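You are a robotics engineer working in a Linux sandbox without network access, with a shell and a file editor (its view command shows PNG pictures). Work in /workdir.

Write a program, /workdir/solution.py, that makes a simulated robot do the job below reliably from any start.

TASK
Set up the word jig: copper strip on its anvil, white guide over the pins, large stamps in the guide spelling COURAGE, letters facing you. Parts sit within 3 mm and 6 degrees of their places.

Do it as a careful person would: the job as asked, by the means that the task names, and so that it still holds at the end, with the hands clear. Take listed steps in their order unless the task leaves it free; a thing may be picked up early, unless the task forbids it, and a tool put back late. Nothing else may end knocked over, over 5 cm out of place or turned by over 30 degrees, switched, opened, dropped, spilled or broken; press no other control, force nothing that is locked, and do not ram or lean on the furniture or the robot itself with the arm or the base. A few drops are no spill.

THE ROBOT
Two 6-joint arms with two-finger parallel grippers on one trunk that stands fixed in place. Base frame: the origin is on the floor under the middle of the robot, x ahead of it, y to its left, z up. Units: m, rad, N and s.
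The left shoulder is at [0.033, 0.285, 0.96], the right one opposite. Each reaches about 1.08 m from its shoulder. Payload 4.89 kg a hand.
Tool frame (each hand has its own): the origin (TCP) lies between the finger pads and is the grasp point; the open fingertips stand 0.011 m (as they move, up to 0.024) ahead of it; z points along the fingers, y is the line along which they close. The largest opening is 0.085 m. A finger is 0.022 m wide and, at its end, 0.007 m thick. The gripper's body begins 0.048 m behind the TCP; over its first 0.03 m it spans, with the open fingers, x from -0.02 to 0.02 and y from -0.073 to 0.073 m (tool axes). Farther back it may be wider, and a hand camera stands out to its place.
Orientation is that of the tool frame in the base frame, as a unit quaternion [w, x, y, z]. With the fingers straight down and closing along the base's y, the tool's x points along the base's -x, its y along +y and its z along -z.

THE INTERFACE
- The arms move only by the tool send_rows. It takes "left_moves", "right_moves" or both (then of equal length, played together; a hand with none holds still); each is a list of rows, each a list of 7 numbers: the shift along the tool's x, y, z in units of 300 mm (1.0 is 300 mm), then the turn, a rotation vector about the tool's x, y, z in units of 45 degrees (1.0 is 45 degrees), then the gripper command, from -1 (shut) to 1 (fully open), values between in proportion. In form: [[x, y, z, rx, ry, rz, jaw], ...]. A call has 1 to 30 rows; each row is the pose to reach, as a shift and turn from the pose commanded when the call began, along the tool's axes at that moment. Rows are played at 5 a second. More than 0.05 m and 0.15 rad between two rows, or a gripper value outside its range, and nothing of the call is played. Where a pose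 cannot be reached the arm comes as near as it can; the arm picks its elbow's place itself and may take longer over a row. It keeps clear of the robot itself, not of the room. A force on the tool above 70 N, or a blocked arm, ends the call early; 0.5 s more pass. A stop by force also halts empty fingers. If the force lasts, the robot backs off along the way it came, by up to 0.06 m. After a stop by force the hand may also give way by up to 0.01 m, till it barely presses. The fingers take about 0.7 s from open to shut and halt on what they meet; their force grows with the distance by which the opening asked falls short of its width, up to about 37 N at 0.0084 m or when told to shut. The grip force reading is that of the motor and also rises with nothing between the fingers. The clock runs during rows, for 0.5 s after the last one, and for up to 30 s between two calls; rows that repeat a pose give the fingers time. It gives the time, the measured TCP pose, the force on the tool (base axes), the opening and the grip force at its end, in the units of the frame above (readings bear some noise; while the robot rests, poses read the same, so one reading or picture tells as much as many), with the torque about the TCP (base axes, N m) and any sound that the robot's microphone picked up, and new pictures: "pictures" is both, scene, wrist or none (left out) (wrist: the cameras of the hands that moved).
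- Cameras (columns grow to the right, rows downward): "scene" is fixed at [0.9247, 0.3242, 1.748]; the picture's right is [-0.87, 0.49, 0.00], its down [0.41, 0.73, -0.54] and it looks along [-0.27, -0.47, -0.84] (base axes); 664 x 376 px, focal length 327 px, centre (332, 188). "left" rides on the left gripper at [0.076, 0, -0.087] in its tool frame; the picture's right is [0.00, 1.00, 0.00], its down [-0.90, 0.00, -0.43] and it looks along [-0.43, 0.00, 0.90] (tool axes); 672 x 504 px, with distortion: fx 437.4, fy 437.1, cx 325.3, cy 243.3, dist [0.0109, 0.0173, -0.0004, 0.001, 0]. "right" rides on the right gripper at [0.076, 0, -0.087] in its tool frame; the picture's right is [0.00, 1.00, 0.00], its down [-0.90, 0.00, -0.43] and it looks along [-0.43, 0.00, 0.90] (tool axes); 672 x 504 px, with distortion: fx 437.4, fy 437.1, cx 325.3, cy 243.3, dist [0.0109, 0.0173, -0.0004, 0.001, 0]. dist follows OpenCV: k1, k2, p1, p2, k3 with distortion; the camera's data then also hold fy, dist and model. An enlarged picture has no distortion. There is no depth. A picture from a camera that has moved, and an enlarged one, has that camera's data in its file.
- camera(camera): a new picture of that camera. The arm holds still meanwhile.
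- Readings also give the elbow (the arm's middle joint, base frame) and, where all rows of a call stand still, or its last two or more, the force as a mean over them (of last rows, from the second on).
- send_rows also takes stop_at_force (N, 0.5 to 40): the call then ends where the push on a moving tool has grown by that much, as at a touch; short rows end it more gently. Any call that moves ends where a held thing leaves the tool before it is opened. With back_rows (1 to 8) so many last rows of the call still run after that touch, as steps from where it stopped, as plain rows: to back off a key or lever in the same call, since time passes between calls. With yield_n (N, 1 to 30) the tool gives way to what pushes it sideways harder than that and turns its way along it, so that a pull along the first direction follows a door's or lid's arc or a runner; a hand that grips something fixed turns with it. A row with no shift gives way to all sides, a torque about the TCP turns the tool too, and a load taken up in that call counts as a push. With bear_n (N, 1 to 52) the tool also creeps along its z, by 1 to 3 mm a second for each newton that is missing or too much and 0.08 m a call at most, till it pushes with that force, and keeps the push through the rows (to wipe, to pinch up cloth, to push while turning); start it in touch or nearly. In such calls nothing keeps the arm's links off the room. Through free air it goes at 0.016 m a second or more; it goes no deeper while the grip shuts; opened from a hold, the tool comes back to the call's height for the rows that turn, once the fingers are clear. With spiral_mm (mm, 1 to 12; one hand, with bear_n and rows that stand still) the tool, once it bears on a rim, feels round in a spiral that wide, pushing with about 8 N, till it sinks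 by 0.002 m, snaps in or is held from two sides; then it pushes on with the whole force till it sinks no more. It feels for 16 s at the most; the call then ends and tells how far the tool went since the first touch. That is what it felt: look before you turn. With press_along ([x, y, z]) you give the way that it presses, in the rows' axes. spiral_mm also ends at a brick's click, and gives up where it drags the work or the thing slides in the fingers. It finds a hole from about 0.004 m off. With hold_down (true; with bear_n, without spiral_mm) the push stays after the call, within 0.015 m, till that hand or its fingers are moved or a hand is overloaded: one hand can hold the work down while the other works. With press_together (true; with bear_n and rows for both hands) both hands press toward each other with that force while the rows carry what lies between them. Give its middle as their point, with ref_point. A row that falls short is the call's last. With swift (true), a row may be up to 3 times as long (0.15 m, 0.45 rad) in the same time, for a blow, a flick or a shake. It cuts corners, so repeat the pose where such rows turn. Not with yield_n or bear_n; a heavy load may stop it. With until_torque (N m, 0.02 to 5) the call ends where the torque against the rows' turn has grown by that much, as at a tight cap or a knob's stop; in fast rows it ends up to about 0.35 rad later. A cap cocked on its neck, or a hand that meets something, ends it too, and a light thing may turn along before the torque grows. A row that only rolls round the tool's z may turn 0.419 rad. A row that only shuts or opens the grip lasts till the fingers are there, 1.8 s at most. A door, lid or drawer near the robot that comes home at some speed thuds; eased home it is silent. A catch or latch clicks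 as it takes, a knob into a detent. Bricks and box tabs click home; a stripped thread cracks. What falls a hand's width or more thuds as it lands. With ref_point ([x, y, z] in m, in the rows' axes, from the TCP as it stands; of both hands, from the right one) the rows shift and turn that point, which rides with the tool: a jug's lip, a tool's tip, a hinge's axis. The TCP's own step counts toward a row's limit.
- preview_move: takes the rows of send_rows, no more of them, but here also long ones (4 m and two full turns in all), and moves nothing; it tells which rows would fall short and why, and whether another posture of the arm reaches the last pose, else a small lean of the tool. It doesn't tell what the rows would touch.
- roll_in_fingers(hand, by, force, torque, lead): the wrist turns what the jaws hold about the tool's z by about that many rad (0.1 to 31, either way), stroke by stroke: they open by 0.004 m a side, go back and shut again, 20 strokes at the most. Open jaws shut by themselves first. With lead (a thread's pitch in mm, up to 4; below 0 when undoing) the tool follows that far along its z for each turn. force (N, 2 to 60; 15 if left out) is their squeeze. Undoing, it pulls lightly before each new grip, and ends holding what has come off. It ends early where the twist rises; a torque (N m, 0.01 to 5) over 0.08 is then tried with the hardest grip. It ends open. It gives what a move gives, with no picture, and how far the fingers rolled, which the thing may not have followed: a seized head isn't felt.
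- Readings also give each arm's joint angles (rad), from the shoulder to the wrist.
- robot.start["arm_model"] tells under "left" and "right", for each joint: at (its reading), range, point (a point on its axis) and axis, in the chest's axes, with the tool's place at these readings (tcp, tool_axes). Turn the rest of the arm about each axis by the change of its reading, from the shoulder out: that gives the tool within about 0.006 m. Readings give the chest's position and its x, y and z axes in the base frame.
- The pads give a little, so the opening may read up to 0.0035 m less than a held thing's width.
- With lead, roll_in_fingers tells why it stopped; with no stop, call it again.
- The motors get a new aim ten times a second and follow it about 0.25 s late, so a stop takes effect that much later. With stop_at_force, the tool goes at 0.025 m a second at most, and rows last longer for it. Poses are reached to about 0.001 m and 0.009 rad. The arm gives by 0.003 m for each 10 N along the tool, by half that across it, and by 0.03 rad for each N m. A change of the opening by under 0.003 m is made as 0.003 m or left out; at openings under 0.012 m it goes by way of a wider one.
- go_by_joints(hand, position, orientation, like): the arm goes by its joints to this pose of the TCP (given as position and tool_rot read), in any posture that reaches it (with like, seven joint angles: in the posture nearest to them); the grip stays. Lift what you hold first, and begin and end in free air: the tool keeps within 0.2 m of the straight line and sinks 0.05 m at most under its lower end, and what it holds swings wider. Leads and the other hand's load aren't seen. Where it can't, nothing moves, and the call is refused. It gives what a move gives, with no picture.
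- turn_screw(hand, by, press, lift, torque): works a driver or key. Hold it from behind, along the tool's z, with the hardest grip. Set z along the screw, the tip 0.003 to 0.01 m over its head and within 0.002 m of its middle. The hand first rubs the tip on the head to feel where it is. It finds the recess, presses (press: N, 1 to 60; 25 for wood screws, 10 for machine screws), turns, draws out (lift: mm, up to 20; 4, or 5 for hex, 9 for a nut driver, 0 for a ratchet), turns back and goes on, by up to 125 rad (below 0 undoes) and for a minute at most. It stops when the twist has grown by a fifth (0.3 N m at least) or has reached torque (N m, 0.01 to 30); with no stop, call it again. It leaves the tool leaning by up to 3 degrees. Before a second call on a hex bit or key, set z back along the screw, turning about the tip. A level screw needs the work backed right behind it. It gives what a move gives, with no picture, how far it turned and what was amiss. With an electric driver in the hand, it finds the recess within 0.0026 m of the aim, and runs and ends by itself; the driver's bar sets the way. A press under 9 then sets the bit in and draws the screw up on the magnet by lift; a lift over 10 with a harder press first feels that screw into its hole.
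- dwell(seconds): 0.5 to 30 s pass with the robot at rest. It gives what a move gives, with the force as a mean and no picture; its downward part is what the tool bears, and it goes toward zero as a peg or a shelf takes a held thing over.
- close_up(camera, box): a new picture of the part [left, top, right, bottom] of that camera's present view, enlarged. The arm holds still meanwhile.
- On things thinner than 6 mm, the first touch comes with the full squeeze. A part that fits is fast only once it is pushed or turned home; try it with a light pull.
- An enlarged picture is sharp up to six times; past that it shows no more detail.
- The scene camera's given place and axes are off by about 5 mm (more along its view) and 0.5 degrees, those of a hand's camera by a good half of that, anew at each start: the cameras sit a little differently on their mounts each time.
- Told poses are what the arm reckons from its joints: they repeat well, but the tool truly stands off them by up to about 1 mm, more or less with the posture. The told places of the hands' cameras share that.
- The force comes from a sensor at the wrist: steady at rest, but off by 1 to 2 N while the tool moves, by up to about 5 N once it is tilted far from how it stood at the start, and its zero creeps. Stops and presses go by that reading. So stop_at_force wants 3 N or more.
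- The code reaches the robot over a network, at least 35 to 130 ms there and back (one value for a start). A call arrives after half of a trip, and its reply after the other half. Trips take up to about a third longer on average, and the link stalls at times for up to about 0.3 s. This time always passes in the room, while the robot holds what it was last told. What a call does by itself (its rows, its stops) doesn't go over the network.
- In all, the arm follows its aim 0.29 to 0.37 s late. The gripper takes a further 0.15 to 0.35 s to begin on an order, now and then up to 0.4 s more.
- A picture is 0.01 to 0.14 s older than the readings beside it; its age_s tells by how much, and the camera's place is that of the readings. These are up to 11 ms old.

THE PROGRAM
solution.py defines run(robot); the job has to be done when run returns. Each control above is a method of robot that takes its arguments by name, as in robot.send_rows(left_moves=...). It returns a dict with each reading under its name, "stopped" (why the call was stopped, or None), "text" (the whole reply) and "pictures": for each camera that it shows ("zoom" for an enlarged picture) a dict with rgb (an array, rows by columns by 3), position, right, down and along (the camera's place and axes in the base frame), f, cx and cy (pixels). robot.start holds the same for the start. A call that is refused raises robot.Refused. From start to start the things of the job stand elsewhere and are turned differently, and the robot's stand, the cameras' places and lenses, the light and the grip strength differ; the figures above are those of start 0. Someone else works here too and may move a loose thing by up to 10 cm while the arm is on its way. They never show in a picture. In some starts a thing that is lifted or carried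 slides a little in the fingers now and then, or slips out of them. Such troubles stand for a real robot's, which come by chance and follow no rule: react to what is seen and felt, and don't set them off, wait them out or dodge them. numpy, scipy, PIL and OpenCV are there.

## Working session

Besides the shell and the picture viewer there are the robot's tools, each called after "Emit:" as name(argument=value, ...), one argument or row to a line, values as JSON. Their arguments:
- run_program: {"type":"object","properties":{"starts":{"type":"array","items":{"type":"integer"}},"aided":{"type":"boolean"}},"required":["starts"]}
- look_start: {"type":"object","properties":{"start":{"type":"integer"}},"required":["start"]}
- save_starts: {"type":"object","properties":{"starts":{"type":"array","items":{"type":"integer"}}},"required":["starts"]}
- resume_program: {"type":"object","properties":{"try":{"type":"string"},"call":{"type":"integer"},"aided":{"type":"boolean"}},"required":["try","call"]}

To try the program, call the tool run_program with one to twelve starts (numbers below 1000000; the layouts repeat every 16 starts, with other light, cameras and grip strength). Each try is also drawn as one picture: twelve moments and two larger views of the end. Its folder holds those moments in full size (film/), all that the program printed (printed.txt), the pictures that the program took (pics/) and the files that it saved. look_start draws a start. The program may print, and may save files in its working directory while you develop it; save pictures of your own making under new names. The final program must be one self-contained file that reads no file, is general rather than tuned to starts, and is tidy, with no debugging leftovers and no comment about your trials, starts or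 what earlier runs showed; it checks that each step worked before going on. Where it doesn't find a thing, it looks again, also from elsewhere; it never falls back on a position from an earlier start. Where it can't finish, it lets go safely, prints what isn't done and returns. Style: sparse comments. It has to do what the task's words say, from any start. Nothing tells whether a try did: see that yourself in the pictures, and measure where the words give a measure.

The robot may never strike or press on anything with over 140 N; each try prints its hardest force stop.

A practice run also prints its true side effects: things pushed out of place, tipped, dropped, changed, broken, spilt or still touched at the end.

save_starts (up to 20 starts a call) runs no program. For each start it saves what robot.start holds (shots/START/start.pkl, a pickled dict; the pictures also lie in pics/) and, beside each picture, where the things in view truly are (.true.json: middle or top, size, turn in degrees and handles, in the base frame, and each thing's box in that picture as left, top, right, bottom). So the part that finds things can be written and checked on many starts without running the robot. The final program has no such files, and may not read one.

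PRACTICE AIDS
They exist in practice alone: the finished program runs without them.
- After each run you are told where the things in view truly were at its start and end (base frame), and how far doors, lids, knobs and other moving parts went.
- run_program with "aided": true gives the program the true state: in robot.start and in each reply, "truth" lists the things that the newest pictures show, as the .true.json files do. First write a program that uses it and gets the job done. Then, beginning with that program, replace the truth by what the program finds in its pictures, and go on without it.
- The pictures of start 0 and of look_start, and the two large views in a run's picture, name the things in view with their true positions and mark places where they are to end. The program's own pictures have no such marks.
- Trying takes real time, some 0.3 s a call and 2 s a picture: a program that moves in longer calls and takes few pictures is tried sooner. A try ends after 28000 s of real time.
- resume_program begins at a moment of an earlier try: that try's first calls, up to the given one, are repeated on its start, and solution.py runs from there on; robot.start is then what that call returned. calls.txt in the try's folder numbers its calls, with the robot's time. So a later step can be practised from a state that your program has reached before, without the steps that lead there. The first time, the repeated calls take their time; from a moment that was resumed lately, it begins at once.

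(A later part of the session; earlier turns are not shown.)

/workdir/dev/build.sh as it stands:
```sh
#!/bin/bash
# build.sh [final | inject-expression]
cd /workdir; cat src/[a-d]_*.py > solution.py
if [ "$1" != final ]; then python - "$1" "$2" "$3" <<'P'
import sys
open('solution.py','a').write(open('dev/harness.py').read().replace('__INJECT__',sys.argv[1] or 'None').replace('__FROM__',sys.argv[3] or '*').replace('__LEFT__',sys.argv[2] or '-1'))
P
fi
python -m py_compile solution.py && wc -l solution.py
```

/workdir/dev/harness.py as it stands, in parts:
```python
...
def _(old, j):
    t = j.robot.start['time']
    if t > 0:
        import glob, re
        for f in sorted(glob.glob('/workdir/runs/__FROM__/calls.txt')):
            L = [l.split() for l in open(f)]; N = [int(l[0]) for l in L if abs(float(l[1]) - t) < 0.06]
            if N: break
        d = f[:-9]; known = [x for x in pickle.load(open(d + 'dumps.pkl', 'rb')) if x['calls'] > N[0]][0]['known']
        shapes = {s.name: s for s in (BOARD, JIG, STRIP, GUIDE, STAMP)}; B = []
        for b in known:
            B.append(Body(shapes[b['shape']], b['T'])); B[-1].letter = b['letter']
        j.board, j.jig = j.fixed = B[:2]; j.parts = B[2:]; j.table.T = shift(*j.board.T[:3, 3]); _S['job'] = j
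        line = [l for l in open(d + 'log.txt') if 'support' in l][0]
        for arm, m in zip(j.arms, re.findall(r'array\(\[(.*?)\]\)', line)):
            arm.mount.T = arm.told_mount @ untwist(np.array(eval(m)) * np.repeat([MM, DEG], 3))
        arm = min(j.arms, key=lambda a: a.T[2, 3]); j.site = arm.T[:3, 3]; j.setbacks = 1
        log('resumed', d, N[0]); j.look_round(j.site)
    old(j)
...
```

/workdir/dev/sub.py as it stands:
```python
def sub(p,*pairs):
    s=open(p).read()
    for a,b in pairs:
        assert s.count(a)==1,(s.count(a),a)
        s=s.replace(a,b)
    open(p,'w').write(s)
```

Emit:
run_program(
  starts=[100,101,102,103,104,105,106,107,108,109,110,111],
)

```text
start 100: the program ran to its end; ended at 492 s after 254 calls; force stops 0; side effects: none; picture: runs/034_start100/film.png
truly, at the start (base frame, m): copper strip middle [0.74, -0.258, 0.822], turned -90.0 degrees; stamp guide middle [0.895, 0.107, 0.818], turned 100.0 degrees; large letter stamp middle [0.83, 0.174, 0.846], turned -90.0 degrees; large letter stamp middle [0.83, -0.242, 0.846], turned -90.0 degrees; large letter stamp middle [0.83, -0.306, 0.846], turned -90.0 degrees; large letter stamp middle [0.83, -0.274, 0.846], turned -90.0 degrees; large letter stamp middle [0.83, 0.206, 0.846], turned -90.0 degrees; large letter stamp middle [0.83, 0.11, 0.846], turned -90.0 degrees; large letter stamp middle [0.83, 0.142, 0.846], turned -90.0 degrees
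truly, at the end (base frame, m): stamp guide middle [0.745, -0.05, 0.857], turned 90.0 degrees; large letter stamp middle [0.745, 0.004, 0.876], turned -90.0 degrees; large letter stamp middle [0.745, -0.014, 0.876], turned -90.0 degrees; large letter stamp middle [0.745, -0.032, 0.876], turned -90.0 degrees; large letter stamp middle [0.745, -0.05, 0.876], turned -90.0 degrees; large letter stamp middle [0.745, -0.068, 0.876], turned -90.0 degrees; large letter stamp middle [0.745, -0.086, 0.876], turned -90.0 degrees; large letter stamp middle [0.746, -0.104, 0.876], turned -90.0 degrees
truly, parts that move: silverware drawer slides from 0 (shut) to 330 (open) mm: 0 at the start, 0 to 0 on the way, 0 at the end; silver blank length turns from 0 (shut) to 75 (open) degrees: 0 at the start, 0 to 0 on the way, 0 at the end; silver blank length turns from 0 (shut) to 75 (open) degrees: 0 at the start, 0 to 0 on the way, 0 at the end; silver blank length turns from 0 (shut) to 75 (open) degrees: 0 at the start, 0 to 0 on the way, 0 at the end; silver blank length turns from 0 (shut) to 75 (open) degrees: 0 at the start, 0 to 0 on the way, 0 at the end; tool drawer slides from 0 (shut) to 330 (open) mm: 0 at the start, 0 to 0 on the way, 0 at the end
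The jig is set up for COURAGE.

start 101: the program ran to its end; ended at 467 s after 246 calls; force stops 0; side effects: none; picture: runs/034_start101/film.png
truly, at the start (base frame, m): copper strip middle [0.69, -0.158, 0.822], turned -90.0 degrees; stamp guide middle [0.626, -0.115, 0.817], turned -88.0 degrees; large letter stamp middle [0.78, 0.274, 0.846], turned -90.0 degrees; large letter stamp middle [0.78, -0.142, 0.846], turned -90.0 degrees; large letter stamp middle [0.78, -0.206, 0.846], turned -90.0 degrees; large letter stamp middle [0.78, -0.174, 0.846], turned -90.0 degrees; large letter stamp middle [0.78, 0.306, 0.846], turned -90.0 degrees; large letter stamp middle [0.78, 0.21, 0.846], turned -90.0 degrees; large letter stamp middle [0.78, 0.242, 0.846], turned -90.0 degrees; spare letter stamp middle [0.78, -0.11, 0.846], turned -90.0 degrees; word jig middle [0.695, 0.05, 0.842], turned -90.0 degrees; blue work board middle [0.735, 0.05, 0.815], turned -90.0 degrees; finished cuff bracelet middle [0.902, 0.351, 0.803], turned -10.0 degrees; brass key tag middle [0.895, 0.45, 0.801], turned -85.0 degrees
truly, at the end (base frame, m): stamp guide middle [0.695, 0.05, 0.857], turned -90.0 degrees; large letter stamp middle [0.695, 0.104, 0.876], turned -90.0 degrees; large letter stamp middle [0.696, 0.086, 0.876], turned -90.0 degrees; large letter stamp middle [0.696, 0.068, 0.876], turned -90.0 degrees; large letter stamp middle [0.696, 0.05, 0.876], turned -90.0 degrees; large letter stamp middle [0.696, 0.032, 0.876], turned -90.0 degrees; large letter stamp middle [0.696, 0.014, 0.876], turned -90.0 degrees; large letter stamp middle [0.695, -0.004, 0.876], turned -90.0 degrees
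truly, parts that move: silverware drawer slides from 0 (shut) to 330 (open) mm: 0 at the start, 0 to 0 on the way, 0 at the end; silver blank length turns from 0 (shut) to 75 (open) degrees: 0 at the start, 0 to 0 on the way, 0 at the end; tool drawer slides from 0 (shut) to 330 (open) mm: 0 at the start, 0 to 0 on the way, 0 at the end; silver blank length turns from 0 (shut) to 75 (open) degrees: 0 at the start, 0 to 0 on the way, 0 at the end; silver blank length turns from 0 (shut) to 75 (open) degrees: 0 at the start, 0 to 0 on the way, 0 at the end; silver blank length turns from 0 (shut) to 75 (open) degrees: 0 at the start, 0 to 0 on the way, 0 at the end
The jig is set up for COURAGE.

start 102: the program ran to its end; ended at 488 s after 248 calls; force stops 0; side effects: none; picture: runs/034_start102/film.png
truly, at the start (base frame, m): copper strip middle [0.74, -0.208, 0.822], turned -90.0 degrees; stamp guide middle [0.845, 0.0, 0.821], turned -90.0 degrees; large letter stamp middle [0.83, 0.224, 0.846], turned -90.0 degrees; large letter stamp middle [0.83, -0.192, 0.846], turned -90.0 degrees; large letter stamp middle [0.83, -0.256, 0.846], turned -90.0 degrees; large letter stamp middle [0.83, -0.224, 0.846], turned -90.0 degrees; large letter stamp middle [0.83, 0.256, 0.846], turned -90.0 degrees; large letter stamp middle [0.83, 0.16, 0.846], turned -90.0 degrees; large letter stamp middle [0.83, 0.192, 0.846], turned -90.0 degrees; spare letter stamp middle [0.83, -0.16, 0.846], turned -90.0 degrees; word jig middle [0.745, 0.0, 0.842], turned -90.0 degrees; blue work board middle [0.785, 0.0, 0.815], turned -90.0 degrees
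truly, at the end (base frame, m): stamp guide middle [0.745, -0.001, 0.857], turned -90.0 degrees; large letter stamp middle [0.746, 0.054, 0.876], turned -90.0 degrees; large letter stamp middle [0.746, 0.036, 0.876], turned -90.0 degrees; large letter stamp middle [0.745, 0.018, 0.876], turned -90.0 degrees; large letter stamp middle [0.746, 0.0, 0.876], turned -90.0 degrees; large letter stamp middle [0.746, -0.018, 0.876], turned -90.0 degrees; large letter stamp middle [0.746, -0.036, 0.876], turned -90.0 degrees; large letter stamp middle [0.745, -0.055, 0.876], turned -90.0 degrees
truly, parts that move: silver blank length turns from 0 (shut) to 75 (open) degrees: 0 at the start, 0 to 0 on the way, 0 at the end; silverware drawer slides from 0 (shut) to 330 (open) mm: 0 at the start, 0 to 0 on the way, 0 at the end; tool drawer slides from 0 (shut) to 330 (open) mm: 0 at the start, 0 to 0 on the way, 0 at the end; silver blank length turns from 0 (shut) to 75 (open) degrees: 0 at the start, 0 to 0 on the way, 0 at the end; silver blank length turns from 0 (shut) to 75 (open) degrees: 0 at the start, 0 to 0 on the way, 0 at the end
The jig is set up for COURAGE.

start 103: the program ran to its end; ended at 448 s after 242 calls; force stops 0; side effects: none; picture: runs/034_start103/film.png
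truly, at the start (base frame, m): copper strip middle [0.79, -0.108, 0.822], turned -90.0 degrees; stamp guide middle [0.895, 0.1, 0.821], turned -90.0 degrees; large letter stamp middle [0.88, 0.324, 0.846], turned -90.0 degrees; large letter stamp middle [0.88, -0.092, 0.846], turned -90.0 degrees; large letter stamp middle [0.88, -0.156, 0.846], turned -90.0 degrees; large letter stamp middle [0.88, -0.124, 0.846], turned -90.0 degrees; large letter stamp middle [0.88, 0.356, 0.846], turned -90.0 degrees; large letter stamp middle [0.88, 0.26, 0.846], turned -90.0 degrees; large letter stamp middle [0.88, 0.292, 0.846], turned -90.0 degrees; word jig middle [0.795, 0.1, 0.842], turned -90.0 degrees
truly, at the end (base frame, m): stamp guide middle [0.796, 0.1, 0.857], turned -90.0 degrees; large letter stamp middle [0.796, 0.154, 0.876], turned -90.0 degrees; large letter stamp middle [0.796, 0.136, 0.876], turned -90.0 degrees; large letter stamp middle [0.796, 0.118, 0.876], turned -90.0 degrees; large letter stamp middle [0.796, 0.1, 0.876], turned -90.0 degrees; large letter stamp middle [0.796, 0.082, 0.876], turned -90.0 degrees; large letter stamp middle [0.796, 0.064, 0.876], turned -90.0 degrees; large letter stamp middle [0.796, 0.046, 0.876], turned -90.0 degrees
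truly, parts that move: silverware drawer slides from 0 (shut) to 330 (open) mm: 0 at the start, 0 to 0 on the way, 0 at the end; silver blank length turns from 0 (shut) to 75 (open) degrees: 0 at the start, 0 to 0 on the way, 0 at the end; tool drawer slides from 0 (shut) to 330 (open) mm: 0 at the start, 0 to 0 on the way, 0 at the end
The jig is set up for COURAGE.

start 104: the program ran to its end; ended at 548 s after 268 calls; force stops 0; side effects: none; picture: runs/034_start104/film.png
truly, at the start (base frame, m): copper strip middle [0.69, -0.158, 0.822], turned -90.0 degrees; stamp guide middle [0.795, 0.05, 0.821], turned -90.0 degrees; large letter stamp middle [0.78, 0.274, 0.846], turned -90.0 degrees; large letter stamp middle [0.78, -0.142, 0.846], turned -90.0 degrees; large letter stamp middle [0.78, -0.206, 0.846], turned -90.0 degrees; large letter stamp middle [0.78, -0.174, 0.846], turned -90.0 degrees; large letter stamp middle [0.78, 0.306, 0.846], turned -90.0 degrees; large letter stamp middle [0.78, 0.21, 0.846], turned -90.0 degrees; large letter stamp middle [0.78, 0.242, 0.846], turned -90.0 degrees; spare letter stamp middle [0.78, -0.11, 0.846], turned -90.0 degrees; word jig middle [0.695, 0.05, 0.842], turned -90.0 degrees; finished cuff bracelet middle [0.902, 0.351, 0.803], turned -10.0 degrees; brass key tag middle [0.895, 0.45, 0.801], turned -85.0 degrees; blue work board middle [0.735, 0.05, 0.815], turned -90.0 degrees; small letter stamp middle [0.915, 0.153, 0.803], turned -96.0 degrees
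truly, at the end (base frame, m): stamp guide middle [0.695, 0.05, 0.857], turned -90.0 degrees; large letter stamp middle [0.695, 0.104, 0.876], turned -90.0 degrees; large letter stamp middle [0.695, 0.086, 0.876], turned -90.0 degrees; large letter stamp middle [0.695, 0.068, 0.876], turned -90.0 degrees; large letter stamp middle [0.695, 0.05, 0.876], turned -90.0 degrees; large letter stamp middle [0.695, 0.032, 0.876], turned -90.0 degrees; large letter stamp middle [0.695, 0.014, 0.876], turned -90.0 degrees; large letter stamp middle [0.695, -0.003, 0.876], turned -90.0 degrees
truly, parts that move: silverware drawer slides from 0 (shut) to 330 (open) mm: 0 at the start, 0 to 0 on the way, 0 at the end; silver blank length turns from 0 (shut) to 75 (open) degrees: 0 at the start, 0 to 0 on the way, 0 at the end; tool drawer slides from 0 (shut) to 330 (open) mm: 0 at the start, 0 to 0 on the way, 0 at the end; silver blank length turns from 0 (shut) to 75 (open) degrees: 0 at the start, 0 to 0 on the way, 0 at the end; silver blank length turns from 0 (shut) to 75 (open) degrees: 0 at the start, 0 to 0 on the way, 0 at the end; silver blank length turns from 0 (shut) to 75 (open) degrees: 0 at the start, 0 to 0 on the way, 0 at the end
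Setback: the guide is no longer where it was.
The jig is set up for COURAGE.

start 105: the program ran to its end; ended at 558 s after 302 calls; force stops 0; side effects: none; picture: runs/034_start105/film.png
truly, at the start (base frame, m): copper strip middle [0.69, -0.258, 0.822], turned -90.0 degrees; stamp guide middle [0.795, -0.05, 0.821], turned -90.0 degrees; large letter stamp middle [0.78, 0.174, 0.846], turned -90.0 degrees; large letter stamp middle [0.78, -0.242, 0.846], turned -90.0 degrees; large letter stamp middle [0.78, -0.306, 0.846], turned -90.0 degrees; large letter stamp middle [0.78, -0.274, 0.846], turned -90.0 degrees; large letter stamp middle [0.78, 0.206, 0.846], turned -90.0 degrees; large letter stamp middle [0.78, 0.11, 0.846], turned -90.0 degrees; large letter stamp middle [0.78, 0.142, 0.846], turned -90.0 degrees; spare letter stamp middle [0.78, -0.21, 0.846], turned -90.0 degrees; word jig middle [0.695, -0.05, 0.842], turned -90.0 degrees; blue work board middle [0.735, -0.05, 0.815], turned -90.0 degrees
truly, at the end (base frame, m): stamp guide middle [0.695, -0.05, 0.857], turned -90.0 degrees; large letter stamp middle [0.695, 0.004, 0.876], turned -90.0 degrees; large letter stamp middle [0.695, -0.014, 0.876], turned -90.0 degrees; large letter stamp middle [0.695, -0.032, 0.876], turned -90.0 degrees; large letter stamp middle [0.695, -0.05, 0.876], turned -90.0 degrees; large letter stamp middle [0.695, -0.068, 0.876], turned -90.0 degrees; large letter stamp middle [0.695, -0.086, 0.876], turned -90.0 degrees; large letter stamp middle [0.695, -0.104, 0.876], turned -90.0 degrees
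truly, parts that move: silver blank length turns from 0 (shut) to 75 (open) degrees: 0 at the start, 0 to 0 on the way, 0 at the end; silverware drawer slides from 0 (shut) to 330 (open) mm: 0 at the start, 0 to 0 on the way, 0 at the end; tool drawer slides from 0 (shut) to 330 (open) mm: 0 at the start, 0 to 0 on the way, 0 at the end; silver blank length turns from 0 (shut) to 75 (open) degrees: 0 at the start, 0 to 0 on the way, 0 at the end; silver blank length turns from 0 (shut) to 75 (open) degrees: 0 at the start, 0 to 0 on the way, 0 at the end; silver blank length turns from 0 (shut) to 75 (open) degrees: 0 at the start, 0 to 0 on the way, 0 at the end
Setback: the stamp slipped out of the fingers.
The jig is set up for COURAGE.

start 106: the program ran to its end; ended at 755 s after 380 calls; force stops 0; side effects: none; picture: runs/034_start106/film.png
truly, at the start (base frame, m): copper strip middle [0.74, -0.108, 0.822], turned -90.0 degrees; stamp guide middle [0.845, 0.1, 0.821], turned -90.0 degrees; large letter stamp middle [0.83, 0.324, 0.846], turned -90.0 degrees; large letter stamp middle [0.83, -0.092, 0.846], turned -90.0 degrees; large letter stamp middle [0.83, -0.156, 0.846], turned -90.0 degrees; large letter stamp middle [0.83, -0.124, 0.846], turned -90.0 degrees; large letter stamp middle [0.83, 0.356, 0.846], turned -90.0 degrees; large letter stamp middle [0.83, 0.26, 0.846], turned -90.0 degrees; large letter stamp middle [0.83, 0.292, 0.846], turned -90.0 degrees; spare letter stamp middle [0.83, -0.06, 0.846], turned -90.0 degrees; brass key tag middle [0.945, 0.5, 0.801], turned -85.0 degrees; finished cuff bracelet middle [0.952, 0.401, 0.803], turned -10.0 degrees; word jig middle [0.745, 0.1, 0.842], turned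 -90.0 degrees
truly, at the end (base frame, m): stamp guide middle [0.746, 0.1, 0.857], turned -90.0 degrees; large letter stamp middle [0.745, 0.154, 0.876], turned -90.0 degrees; large letter stamp middle [0.746, 0.136, 0.876], turned -90.0 degrees; large letter stamp middle [0.746, 0.118, 0.876], turned -90.0 degrees; large letter stamp middle [0.745, 0.1, 0.876], turned -90.0 degrees; large letter stamp middle [0.746, 0.082, 0.876], turned -90.0 degrees; large letter stamp middle [0.745, 0.064, 0.876], turned -90.0 degrees; large letter stamp middle [0.746, 0.046, 0.876], turned -90.0 degrees
truly, parts that move: silverware drawer slides from 0 (shut) to 330 (open) mm: 0 at the start, 0 to 0 on the way, 0 at the end; silver blank length turns from 0 (shut) to 75 (open) degrees: 0 at the start, 0 to 0 on the way, 0 at the end; tool drawer slides from 0 (shut) to 330 (open) mm: 0 at the start, 0 to 0 on the way, 0 at the end; silver blank length turns from 0 (shut) to 75 (open) degrees: 0 at the start, 0 to 0 on the way, 0 at the end; silver blank length turns from 0 (shut) to 75 (open) degrees: 0 at the start, 0 to 0 on the way, 0 at the end; silver blank length turns from 0 (shut) to 75 (open) degrees: 0 at the start, 0 to 0 on the way, 0 at the end
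Setback: the strip slipped out of the fingers.
Setback: the stamp slipped out of the fingers.
Setback: the stamp slipped out of the fingers.
The jig is set up for COURAGE.

start 107: the program ran to its end; ended at 597 s after 261 calls; force stops 0; side effects: none; picture: runs/034_start107/film.png
truly, at the start (base frame, m): copper strip middle [0.79, -0.108, 0.822], turned -90.0 degrees; stamp guide middle [0.895, 0.1, 0.821], turned -90.0 degrees; large letter stamp middle [0.88, 0.324, 0.846], turned -90.0 degrees; large letter stamp middle [0.88, -0.092, 0.846], turned -90.0 degrees; large letter stamp middle [0.88, -0.156, 0.846], turned -90.0 degrees; large letter stamp middle [0.88, -0.124, 0.846], turned -90.0 degrees; large letter stamp middle [0.88, 0.356, 0.846], turned -90.0 degrees; large letter stamp middle [0.88, 0.26, 0.846], turned -90.0 degrees; large letter stamp middle [0.88, 0.292, 0.846], turned -90.0 degrees
truly, at the end (base frame, m): copper strip middle [0.795, 0.1, 0.838], turned -90.0 degrees; stamp guide middle [0.824, 0.1, 0.846], turned 61.0 degrees; large letter stamp middle [0.88, 0.324, 0.846], turned -90.0 degrees; large letter stamp middle [0.88, -0.092, 0.846], turned -90.0 degrees; large letter stamp middle [0.88, -0.156, 0.846], turned -90.0 degrees; large letter stamp middle [0.88, -0.124, 0.846], turned -90.0 degrees; large letter stamp middle [0.88, 0.356, 0.846], turned -90.0 degrees; large letter stamp middle [0.88, 0.26, 0.846], turned -90.0 degrees; large letter stamp middle [0.88, 0.292, 0.846], turned -90.0 degrees
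truly, parts that move: silverware drawer slides from 0 (shut) to 330 (open) mm: 0 at the start, 0 to 0 on the way, 0 at the end; silver blank length turns from 0 (shut) to 75 (open) degrees: 0 at the start, 0 to 0 on the way, 0 at the end; tool drawer slides from 0 (shut) to 330 (open) mm: 0 at the start, 0 to 0 on the way, 0 at the end
Setback: the guide is no longer where it was.
Setback: the guide slipped out of the fingers.
Setback: there is no way to take the guide.
Setback: there is no way to take the guide.
Setback: there is no way to take the guide.
Setback: there is no way to take the guide.
Setback: there is no way to take the guide.
Setback: there is no way to take the guide.
Setback: there is no way to take the guide.
Setback: there is no way to take the guide.
Setback: there is no way to take the guide.
Setback: there is no way to take the guide.
Not in place: the guide, C, O, U, R, A, G, E.

start 108: the program ran to its end; ended at 474 s after 254 calls; force stops 0; side effects: none; picture: runs/034_start108/film.png
truly, at the start (base frame, m): copper strip middle [0.69, -0.158, 0.822], turned -90.0 degrees; stamp guide middle [0.795, 0.05, 0.821], turned -90.0 degrees; large letter stamp middle [0.78, 0.274, 0.846], turned -90.0 degrees; large letter stamp middle [0.78, -0.142, 0.846], turned -90.0 degrees; large letter stamp middle [0.78, -0.206, 0.846], turned -90.0 degrees; large letter stamp middle [0.78, -0.174, 0.846], turned -90.0 degrees; large letter stamp middle [0.78, 0.306, 0.846], turned -90.0 degrees; large letter stamp middle [0.78, 0.21, 0.846], turned -90.0 degrees; large letter stamp middle [0.78, 0.242, 0.846], turned -90.0 degrees; spare letter stamp middle [0.78, -0.11, 0.846], turned -90.0 degrees; word jig middle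 [0.695, 0.05, 0.842], turned -90.0 degrees; blue work board middle [0.735, 0.05, 0.815], turned -90.0 degrees
truly, at the end (base frame, m): stamp guide middle [0.695, 0.05, 0.857], turned -90.0 degrees; large letter stamp middle [0.695, 0.104, 0.876], turned -90.0 degrees; large letter stamp middle [0.695, 0.086, 0.876], turned -90.0 degrees; large letter stamp middle [0.695, 0.068, 0.876], turned -90.0 degrees; large letter stamp middle [0.695, 0.05, 0.876], turned -90.0 degrees; large letter stamp middle [0.695, 0.032, 0.876], turned -90.0 degrees; large letter stamp middle [0.694, 0.014, 0.876], turned -90.0 degrees; large letter stamp middle [0.694, -0.004, 0.876], turned -90.0 degrees; punch lever middle [0.875, -0.61, 1.048], turned to -0.0 degrees (shut 0.0, open 80.0)
truly, parts that move: punch lever turns from 0 (shut) to 80 (open) degrees: -0 at the start, -0 to -0 on the way, -0 at the end; silverware drawer slides from 0 (shut) to 330 (open) mm: 0 at the start, 0 to 0 on the way, 0 at the end; silver blank length turns from 0 (shut) to 75 (open) degrees: 0 at the start, 0 to 0 on the way, 0 at the end; tool drawer slides from 0 (shut) to 330 (open) mm: 0 at the start, 0 to 0 on the way, 0 at the end; silver blank length turns from 0 (shut) to 75 (open) degrees: 0 at the start, 0 to 0 on the way, 0 at the end; silver blank length turns from 0 (shut) to 75 (open) degrees: 0 at the start, 0 to 0 on the way, 0 at the end; silver blank length turns from 0 (shut) to 75 (open) degrees: 0 at the start, 0 to 0 on the way, 0 at the end
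The jig is set up for COURAGE.

start 109: the program ran to its end; ended at 548 s after 270 calls; force stops 0; side effects: none; picture: runs/034_start109/film.png
truly, at the start (base frame, m): copper strip middle [0.69, -0.258, 0.822], turned -90.0 degrees; stamp guide middle [0.795, -0.05, 0.821], turned -90.0 degrees; large letter stamp middle [0.78, 0.174, 0.846], turned -90.0 degrees; large letter stamp middle [0.78, -0.242, 0.846], turned -90.0 degrees; large letter stamp middle [0.78, -0.306, 0.846], turned -90.0 degrees; large letter stamp middle [0.78, -0.274, 0.846], turned -90.0 degrees; large letter stamp middle [0.78, 0.206, 0.846], turned -90.0 degrees; large letter stamp middle [0.78, 0.11, 0.846], turned -90.0 degrees; large letter stamp middle [0.78, 0.142, 0.846], turned -90.0 degrees; spare letter stamp middle [0.78, -0.21, 0.846], turned -90.0 degrees; word jig middle [0.695, -0.05, 0.842], turned -90.0 degrees; blue work board middle [0.735, -0.05, 0.815], turned -90.0 degrees
truly, at the end (base frame, m): stamp guide middle [0.695, -0.05, 0.857], turned -90.0 degrees; large letter stamp middle [0.695, 0.004, 0.876], turned -90.0 degrees; large letter stamp middle [0.695, -0.014, 0.876], turned -90.0 degrees; large letter stamp middle [0.695, -0.032, 0.876], turned -90.0 degrees; large letter stamp middle [0.695, -0.05, 0.876], turned -90.0 degrees; large letter stamp middle [0.695, -0.067, 0.876], turned -90.0 degrees; large letter stamp middle [0.695, -0.085, 0.876], turned -90.0 degrees; large letter stamp middle [0.695, -0.103, 0.876], turned -90.0 degrees
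truly, parts that move: silverware drawer slides from 0 (shut) to 330 (open) mm: 0 at the start, 0 to 0 on the way, 0 at the end; silver blank length turns from 0 (shut) to 75 (open) degrees: 0 at the start, 0 to 0 on the way, 0 at the end; silver blank length turns from 0 (shut) to 75 (open) degrees: 0 at the start, 0 to 0 on the way, 0 at the end; silver blank length turns from 0 (shut) to 75 (open) degrees: 0 at the start, 0 to 0 on the way, 0 at the end; tool drawer slides from 0 (shut) to 330 (open) mm: 0 at the start, 0 to 0 on the way, 0 at the end; silver blank length turns from 0 (shut) to 75 (open) degrees: 0 at the start, 0 to 0 on the way, 0 at the end
Setback: the guide is no longer where it was.
The jig is set up for COURAGE.

start 110: the program ran to its end; ended at 472 s after 244 calls; force stops 0; side effects: none; picture: runs/034_start110/film.png
truly, at the start (base frame, m): copper strip middle [0.74, -0.108, 0.822], turned -90.0 degrees; stamp guide middle [0.845, 0.1, 0.821], turned -90.0 degrees; large letter stamp middle [0.83, 0.324, 0.846], turned -90.0 degrees; large letter stamp middle [0.83, -0.092, 0.846], turned -90.0 degrees; large letter stamp middle [0.83, -0.156, 0.846], turned -90.0 degrees; large letter stamp middle [0.83, -0.124, 0.846], turned -90.0 degrees; large letter stamp middle [0.83, 0.356, 0.846], turned -90.0 degrees; large letter stamp middle [0.83, 0.26, 0.846], turned -90.0 degrees; large letter stamp middle [0.83, 0.292, 0.846], turned -90.0 degrees; finished cuff bracelet middle [0.952, 0.4, 0.803], turned -10.0 degrees; brass key tag middle [0.945, 0.5, 0.801], turned -85.0 degrees; spare letter stamp middle [0.83, -0.06, 0.846], turned -90.0 degrees; word jig middle [0.745, 0.1, 0.842], turned -90.0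 degrees; blue work board middle [0.785, 0.1, 0.815], turned -90.0 degrees; stock drawer middle [0.855, 0.565, 0.674], slid to 0.0 (shut 0.0, open 0.33); small letter stamp middle [0.965, 0.203, 0.803], turned -96.0 degrees
truly, at the end (base frame, m): stamp guide middle [0.745, 0.1, 0.857], turned -90.0 degrees; large letter stamp middle [0.746, 0.155, 0.876], turned -90.0 degrees; large letter stamp middle [0.746, 0.137, 0.876], turned -90.0 degrees; large letter stamp middle [0.746, 0.119, 0.876], turned -90.0 degrees; large letter stamp middle [0.745, 0.101, 0.876], turned -90.0 degrees; large letter stamp middle [0.745, 0.083, 0.876], turned -90.0 degrees; large letter stamp middle [0.746, 0.064, 0.876], turned -90.0 degrees; large letter stamp middle [0.746, 0.046, 0.876], turned -90.0 degrees
truly, parts that move: stock drawer slides from 0 (shut) to 330 (open) mm: 0 at the start, 0 to 0 on the way, 0 at the end; silverware drawer slides from 0 (shut) to 330 (open) mm: 0 at the start, 0 to 0 on the way, 0 at the end; silver blank length turns from 0 (shut) to 75 (open) degrees: 0 at the start, 0 to 0 on the way, 0 at the end; tool drawer slides from 0 (shut) to 330 (open) mm: 0 at the start, 0 to 0 on the way, 0 at the end; silver blank length turns from 0 (shut) to 75 (open) degrees: 0 at the start, 0 to 0 on the way, 0 at the end; silver blank length turns from 0 (shut) to 75 (open) degrees: 0 at the start, 0 to 0 on the way, 0 at the end; silver blank length turns from 0 (shut) to 75 (open) degrees: 0 at the start, 0 to 0 on the way, 0 at the end
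The jig is set up for COURAGE.

start 111: the program ran to its end; ended at 488 s after 242 calls; force stops 0; side effects: none; picture: runs/034_start111/film.png
truly, at the start (base frame, m): copper strip middle [0.74, -0.108, 0.822], turned -90.0 degrees; stamp guide middle [0.845, 0.1, 0.821], turned -90.0 degrees; large letter stamp middle [0.83, 0.324, 0.846], turned -90.0 degrees; large letter stamp middle [0.83, -0.092, 0.846], turned -90.0 degrees; large letter stamp middle [0.83, -0.156, 0.846], turned -90.0 degrees; large letter stamp middle [0.83, -0.124, 0.846], turned -90.0 degrees; large letter stamp middle [0.83, 0.356, 0.846], turned -90.0 degrees; large letter stamp middle [0.83, 0.26, 0.846], turned -90.0 degrees; large letter stamp middle [0.83, 0.292, 0.846], turned -90.0 degrees; finished cuff bracelet middle [0.952, 0.4, 0.803], turned -10.0 degrees; word jig middle [0.745, 0.1, 0.842], turned -90.0 degrees; brass key tag middle [0.945, 0.5, 0.801], turned -85.0 degrees; spare letter stamp middle [0.83, -0.06, 0.846], turned -90.0 degrees; blue work board middle [0.785, 0.1, 0.815], turned -90.0 degrees; small letter stamp middle [0.965, 0.203, 0.803], turned -96.0 degrees
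truly, at the end (base frame, m): stamp guide middle [0.745, 0.1, 0.857], turned -90.0 degrees; large letter stamp middle [0.746, 0.154, 0.876], turned -90.0 degrees; large letter stamp middle [0.746, 0.136, 0.876], turned -90.0 degrees; large letter stamp middle [0.746, 0.118, 0.876], turned -90.0 degrees; large letter stamp middle [0.746, 0.1, 0.876], turned -90.0 degrees; large letter stamp middle [0.746, 0.082, 0.876], turned -90.0 degrees; large letter stamp middle [0.746, 0.064, 0.876], turned -90.0 degrees; large letter stamp middle [0.746, 0.046, 0.876], turned -90.0 degrees
truly, parts that move: silverware drawer slides from 0 (shut) to 330 (open) mm: 0 at the start, 0 to 0 on the way, 0 at the end; silver blank length turns from 0 (shut) to 75 (open) degrees: 0 at the start, 0 to 0 on the way, 0 at the end; tool drawer slides from 0 (shut) to 330 (open) mm: 0 at the start, 0 to 0 on the way, 0 at the end; silver blank length turns from 0 (shut) to 75 (open) degrees: 0 at the start, 0 to 0 on the way, 0 at the end; silver blank length turns from 0 (shut) to 75 (open) degrees: 0 at the start, 0 to 0 on the way, 0 at the end; silver blank length turns from 0 (shut) to 75 (open) degrees: 0 at the start, 0 to 0 on the way, 0 at the end
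The jig is set up for COURAGE.
```

View /workdir/runs/034_start107/film.png

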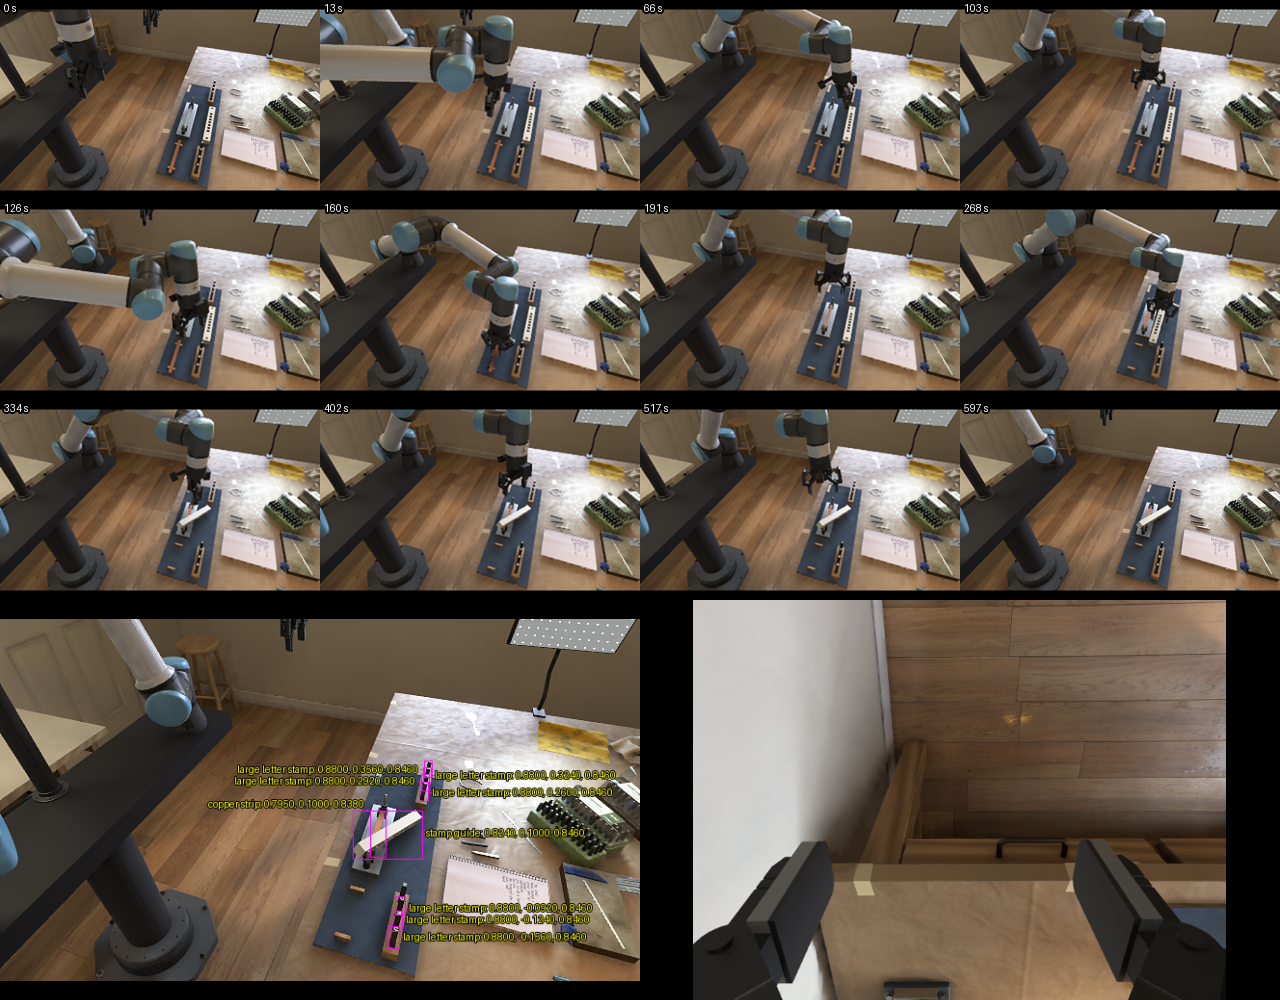

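```bash
cd /workdir; ls runs/034_start107 ; cat runs/034_start107/calls.txt | awk '{printf "%s:%s:%s ", $1,$2,substr($4,1,1)}' | cut -c1-2400; ls runs/034_start107/pics | grep png | tr '\n' ' ' | cut -c1-1500
```

```text
calls.txt
film
film.png
pics
printed.txt
solution.py
1:3.1:s 2:4.2:s 3:6.5:s 4:6.5:c 5:12.7:s 6:13.8:s 7:13.8:c 8:17.4:s 9:18.5:s 10:18.5:c 11:22.8:s 12:23.9:s 13:27.2:s 14:27.3:c 15:30.8:s 16:31.9:s 17:32.0:c 18:66.5:s 19:67.5:s 20:67.6:c 21:67.7:c 22:71.7:s 23:72.8:s 24:72.8:c 25:73.1:c 26:97.6:s 27:98.7:s 28:98.7:c 29:98.9:c 30:102.8:s 31:103.9:s 32:104.0:c 33:104.1:c 34:108.0:s 35:109.1:s 36:113.4:s 37:114.5:s 38:114.6:c 39:114.7:c 40:118.6:s 41:119.7:s 42:119.8:c 43:119.9:c 44:124.7:s 45:125.8:s 46:125.8:c 47:126.0:c 48:129.1:s 49:130.2:s 50:130.2:c 51:130.4:c 52:134.8:s 53:135.9:s 54:139.4:s 55:140.6:s 56:140.6:c 57:140.7:c 58:143.9:s 59:145.0:s 60:145.0:c 61:145.1:c 62:150.5:s 63:151.6:s 64:153.5:s 65:153.5:c 66:154.8:s 67:156.7:s 68:158.8:s 69:160.1:s 70:161.2:s 71:164.9:s 72:166.6:s 73:167.9:s 74:169.2:s 75:171.3:s 76:171.4:c 77:173.0:s 78:174.9:s 79:177.2:s 80:179.9:s 81:181.6:s 82:186.1:s 83:187.2:s 84:187.3:c 85:187.4:c 86:191.3:s 87:192.4:s 88:192.5:c 89:192.6:c 90:195.0:s 91:196.9:s 92:197.0:c 93:199.0:s 94:203.8:s 95:205.9:s 96:207.0:s 97:207.0:c 98:210.4:s 99:211.5:s 100:211.5:c 101:214.9:s 102:216.0:s 103:216.1:c 104:219.5:s 105:220.6:s 106:220.6:c 107:253.5:s 108:256.0:s 109:257.1:s 110:257.2:c 111:257.3:c 112:261.2:s 113:262.3:s 114:262.4:c 115:262.5:c 116:265.9:s 117:267.8:s 118:267.8:c 119:269.1:s 120:271.2:s 121:273.3:s 122:275.4:s 123:275.4:c 124:277.8:s 125:282.5:s 126:286.0:s 127:286.0:c 128:287.6:s 129:288.9:s 130:290.8:s 131:293.3:s 132:295.2:s 133:296.3:s 134:296.3:c 135:299.7:s 136:300.8:s 137:300.9:c 138:304.3:s 139:305.4:s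 140:305.4:c 141:333.6:s 142:334.5:s 143:335.6:s 144:335.7:c 145:335.9:c 146:339.8:s 147:340.9:s 148:341.0:c 149:341.1:c 150:351.9:s 151:352.8:s 152:353.9:s 153:353.9:c 154:357.3:s 155:358.4:s 156:358.4:c 157:361.8:s 158:362.9:s 159:363.0:c 160:373.6:s 161:376.1:s 162:377.2:s 163:377.2:c 164:380.6:s 165:381.7:s 166:381.8:c 167:385.2:s 168:386.3:s 169:386.3:c 170:389.7:s 171:390.8:s 172:390.9:c 173:401.7:s 174:406.4:s 175:407.3:s 176:408.4:s 177:408.4:c 178:411.8:s 179:412.9:s 180:412.9:c 181:416.3:s 182:417.4:s 183:417.5:c 184:420.9:s 185:422.0:s 186:422.0:c 187:432.8:s 188:436.9:s 189:437.9:s 190:438.0:c 191:441.4:s 192:442.5:s 193:442.5:c 194:445.9:s 195:447.0:s 196:447.1:c 197:450.5:s 198:450.5:c 199:461.3:s 200:465.4:s 201:466.5:s 202:466.6:c 203:469.9:s 204:471.1:s 205:471.1:c 206:474.5:s 207:475.6:s 208:475.6:c 209:479.0:s 210:480.1:s 211:480.2:c 212:490.9
000_left.png 000_right.png 000_scene.png 005_scene.png 009_zoom.png 013_zoom.png 018_zoom.png 022_zoom.png 026_zoom.png 027_zoom.png 031_zoom.png 032_zoom.png 036_zoom.png 037_zoom.png 041_zoom.png 042_zoom.png 048_zoom.png 049_zoom.png 053_zoom.png 054_zoom.png 058_zoom.png 059_zoom.png 062_zoom.png 063_zoom.png 069_zoom.png 070_zoom.png 074_zoom.png 075_zoom.png 080_zoom.png 093_zoom.png 102_zoom.png 103_zoom.png 107_zoom.png 108_zoom.png 111_zoom.png 117_zoom.png 120_zoom.png 124_zoom.png 127_zoom.png 132_zoom.png 133_zoom.png 136_zoom.png 137_zoom.png 141_zoom.png 146_zoom.png 151_zoom.png 158_zoom.png 162_zoom.png 165_zoom.png 170_zoom.png 171_zoom.png 174_zoom.png 175_zoom.png 180_zoom.png 183_zoom.png 186_zoom.png 191_zoom.png 194_zoom.png 197_zoom.png 200_zoom.png 206_zoom.png 209_zoom.png 212_zoom.png 215_zoom.png 220_zoom.png 223_zoom.png 226_zoom.png 228_zoom.png 233_zoom.png 236_zoom.png 239_zoom.png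 242_zoom.png 247_zoom.png 250_zoom.png 252_zoom.png 257_zoom.png 260_zoom.png 263_zoom.png 266_zoom.png 271_zoom.png 274_zoom.png 277_zoom.png 281_zoom.png 284_zoom.png 288_zoom.png 291_zoom.png 
```

```bash
cd /workdir && python - <<'E'
import cv2,numpy as np
fs=[158,162,165,171,175,180]
ims=[cv2.resize(cv2.imread(f'runs/034_start107/pics/{n}_zoom.png'),(672,504)) for n in fs]
cv2.imwrite('tmp/o.png',np.vstack([np.hstack(ims[:3]),np.hstack(ims[3:])]))
E
```

```text
(no output)
```

View /workdir/tmp/o.png

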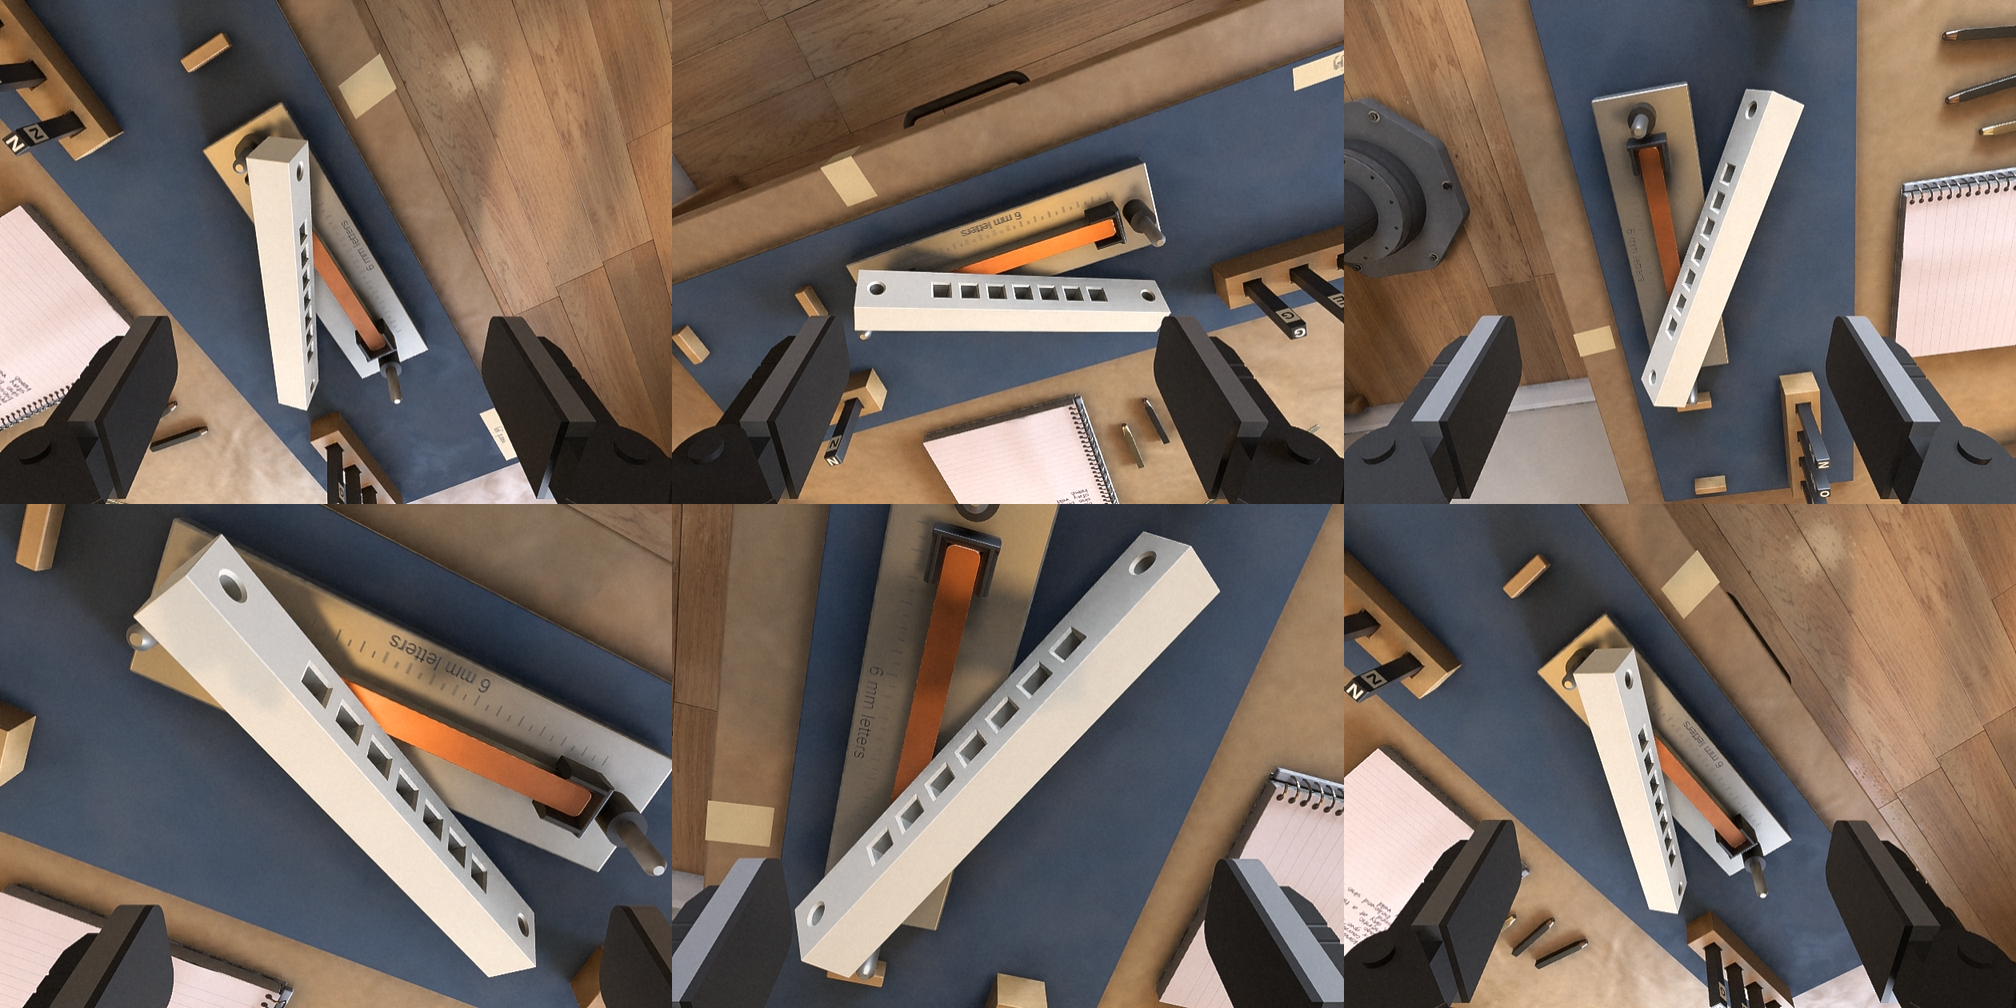

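```bash
cd /workdir && grep -hE "examine guide +True" runs/0*/log.txt | grep -vE "tilt [0-3] " | sed -E 's/\. +/ /g; s/ +/ /g' | cut -c1-170; echo; grep -l "guide slipped" runs/0*/log.txt | wc -l; python - <<'E'
exec(open('/workdir/dev/sub.py').read())
sub('/workdir/dev/harness.py',("    if t > 0:\n        import glob, re","    if t > 0 and '__FROM__' != 'none':\n        import glob, re"))
E
dev/build.sh None 7 none; sed -n '126,133p' runs/034_start107/calls.txt
```

```text
[61 c27 p9] examine guide True fit0.77 from [573 -55 816.] to [573 -55 817.] r[ 0 -19 1.] err[-0.5 -0.3 0.6] true yaw 91.0 tilt 19 axis [ -1 100 -0.]
[57 c26 p9] examine guide True fit0.78 from [895 107 818.] to [896 108 817.] r[ 1 11 10.] err[ 0.7 1 -1 ] true yaw 100.0 tilt 11 axis [-17 98 3.]
[59 c27 p9] examine guide True fit0.77 from [ 625 -114 816.] to [ 625 -115 817.] r[ 0 -24 1.] err[-0.9 0.4 0.3] true yaw -88.0 tilt 24 axis [ -2 100 -0.]
[71 c28 p9] examine guide True fit0.59 from [573 -55 815.] to [573 -56 817.] r[ 0 -20 1.] err[-0.3 -0.6 0.5] true yaw 91.0 tilt 19 axis [ -1 100 -0.]
[478 c217 p66] examine guide True fit0.58 from [808 14 885.] to [805 34 882.] r[ -1 -8 -175.] err[ 1.6 -17 1.9] true yaw -85.0 tilt 5 axis [ 9 -99 9.]
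[70 c27 p9] examine guide True fit0.58 from [573 -55 815.] to [573 -55 816.] r[ 0 -20 1.] err[-0.3 -0.4 0 ] true yaw 91.0 tilt 19 axis [ -1 100 -0.]
[382 c28 p11] examine guide True fit0.69 from [803 52 880.] to [803 52 880.] r[-5 1 5.] err[ 0.3 1.3 -0.2] true yaw -85.0 tilt 5 axis [-9 99 -9.]
[76 c25 p9] examine guide True fit0.77 from [896 108 817.] to [896 107 818.] r[ 1 11 10.] err[ 1.3 -0.4 -0 ] true yaw 100.0 tilt 11 axis [-17 98 3.]
[76 c27 p9] examine guide True fit0.65 from [ 626 -115 815.] to [ 626 -115 816.] r[ 0 -24 2.] err[-0.3 -0.1 -0.8] true yaw -88.0 tilt 24 axis [ -3 100 -0.]
[77 c27 p9] examine guide True fit0.59 from [573 -55 814.] to [573 -56 816.] r[ 0 -20 1.] err[-0.4 -0.7 -0.4] true yaw 91.0 tilt 19 axis [ -1 100 -0.]
[72 c27 p9] examine guide True fit0.77 from [896 107 817.] to [895 106 817.] r[ 1 11 10.] err[ 0.5 -0.6 -0.6] true yaw 100.0 tilt 11 axis [-17 98 3.]
[73 c27 p9] examine guide True fit0.61 from [ 625 -115 815.] to [ 625 -115 817.] r[ 0 -25 1.] err[-1.2 0 -0.4] true yaw -88.0 tilt 24 axis [ -3 100 -0.]
[262 c120 p37] examine guide True fit0.70 from [616 -65 810.] to [615 -66 811.] r[-0 0 -0.] err[-0.6 0.2 -0.7] true yaw -90.0 tilt 180 axis [ 0 100 -0.]
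[77 c28 p9] examine guide True fit0.75 from [573 -55 814.] to [572 -55 815.] r[ 0 -20 1.] err[-0.7 -0.5 -1.1] true yaw 91.0 tilt 19 axis [ -1 100 0.]
[71 c26 p9] examine guide True fit0.78 from [896 107 817.] to [896 107 818.] r[ 1 11 10.] err[ 0.6 -0.1 -0.2] true yaw 100.0 tilt 11 axis [-17 98 3.]
[69 c27 p9] examine guide True fit0.77 from [ 626 -115 817.] to [ 626 -115 817.] r[ 0 -24 1.] err[-0.5 0.1 0.5] true yaw -88.0 tilt 24 axis [ -3 100 -0.]

13
1651 solution.py
126 286.0 s send_rows
127 286.0 s close_up
128 287.6 s send_rows
129 288.9 s send_rows
130 290.8 s send_rows
131 293.3 s send_rows
132 295.2 s send_rows
133 296.3 s send_rows
```

Emit:
resume_program(
  try="034_start107",
  call=133,
  aided=true,
)

```text
start 107: the program ran to its end; ended at 520 s after 99 calls; force stops 0; side effects: none; picture: runs/035_start107/film.png
truly, at the start (base frame, m): copper strip middle [0.79, -0.108, 0.822], turned -90.0 degrees; stamp guide middle [0.895, 0.1, 0.821], turned -90.0 degrees; large letter stamp middle [0.88, 0.324, 0.846], turned -90.0 degrees; large letter stamp middle [0.88, -0.092, 0.846], turned -90.0 degrees; large letter stamp middle [0.88, -0.156, 0.846], turned -90.0 degrees; large letter stamp middle [0.88, -0.124, 0.846], turned -90.0 degrees; large letter stamp middle [0.88, 0.356, 0.846], turned -90.0 degrees; large letter stamp middle [0.88, 0.26, 0.846], turned -90.0 degrees; large letter stamp middle [0.88, 0.292, 0.846], turned -90.0 degrees
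truly, at the end (base frame, m): copper strip middle [0.795, 0.1, 0.838], turned -90.0 degrees; stamp guide middle [0.824, 0.1, 0.846], turned 61.0 degrees; large letter stamp middle [0.88, 0.324, 0.846], turned -90.0 degrees; large letter stamp middle [0.88, -0.092, 0.846], turned -90.0 degrees; large letter stamp middle [0.88, -0.156, 0.846], turned -90.0 degrees; large letter stamp middle [0.88, -0.124, 0.846], turned -90.0 degrees; large letter stamp middle [0.88, 0.356, 0.846], turned -90.0 degrees; large letter stamp middle [0.88, 0.26, 0.846], turned -90.0 degrees; large letter stamp middle [0.88, 0.292, 0.846], turned -90.0 degrees
truly, parts that move: silverware drawer slides from 0 (shut) to 330 (open) mm: 0 at the start, 0 to 0 on the way, 0 at the end; silver blank length turns from 0 (shut) to 75 (open) degrees: 0 at the start, 0 to 0 on the way, 0 at the end; tool drawer slides from 0 (shut) to 330 (open) mm: 0 at the start, 0 to 0 on the way, 0 at the end
Setback: there is no way to take the guide.
Setback: there is no way to take the guide.
Setback: there is no way to take the guide.
Not in place: the guide, C, O, U, R, A, G, E.
```

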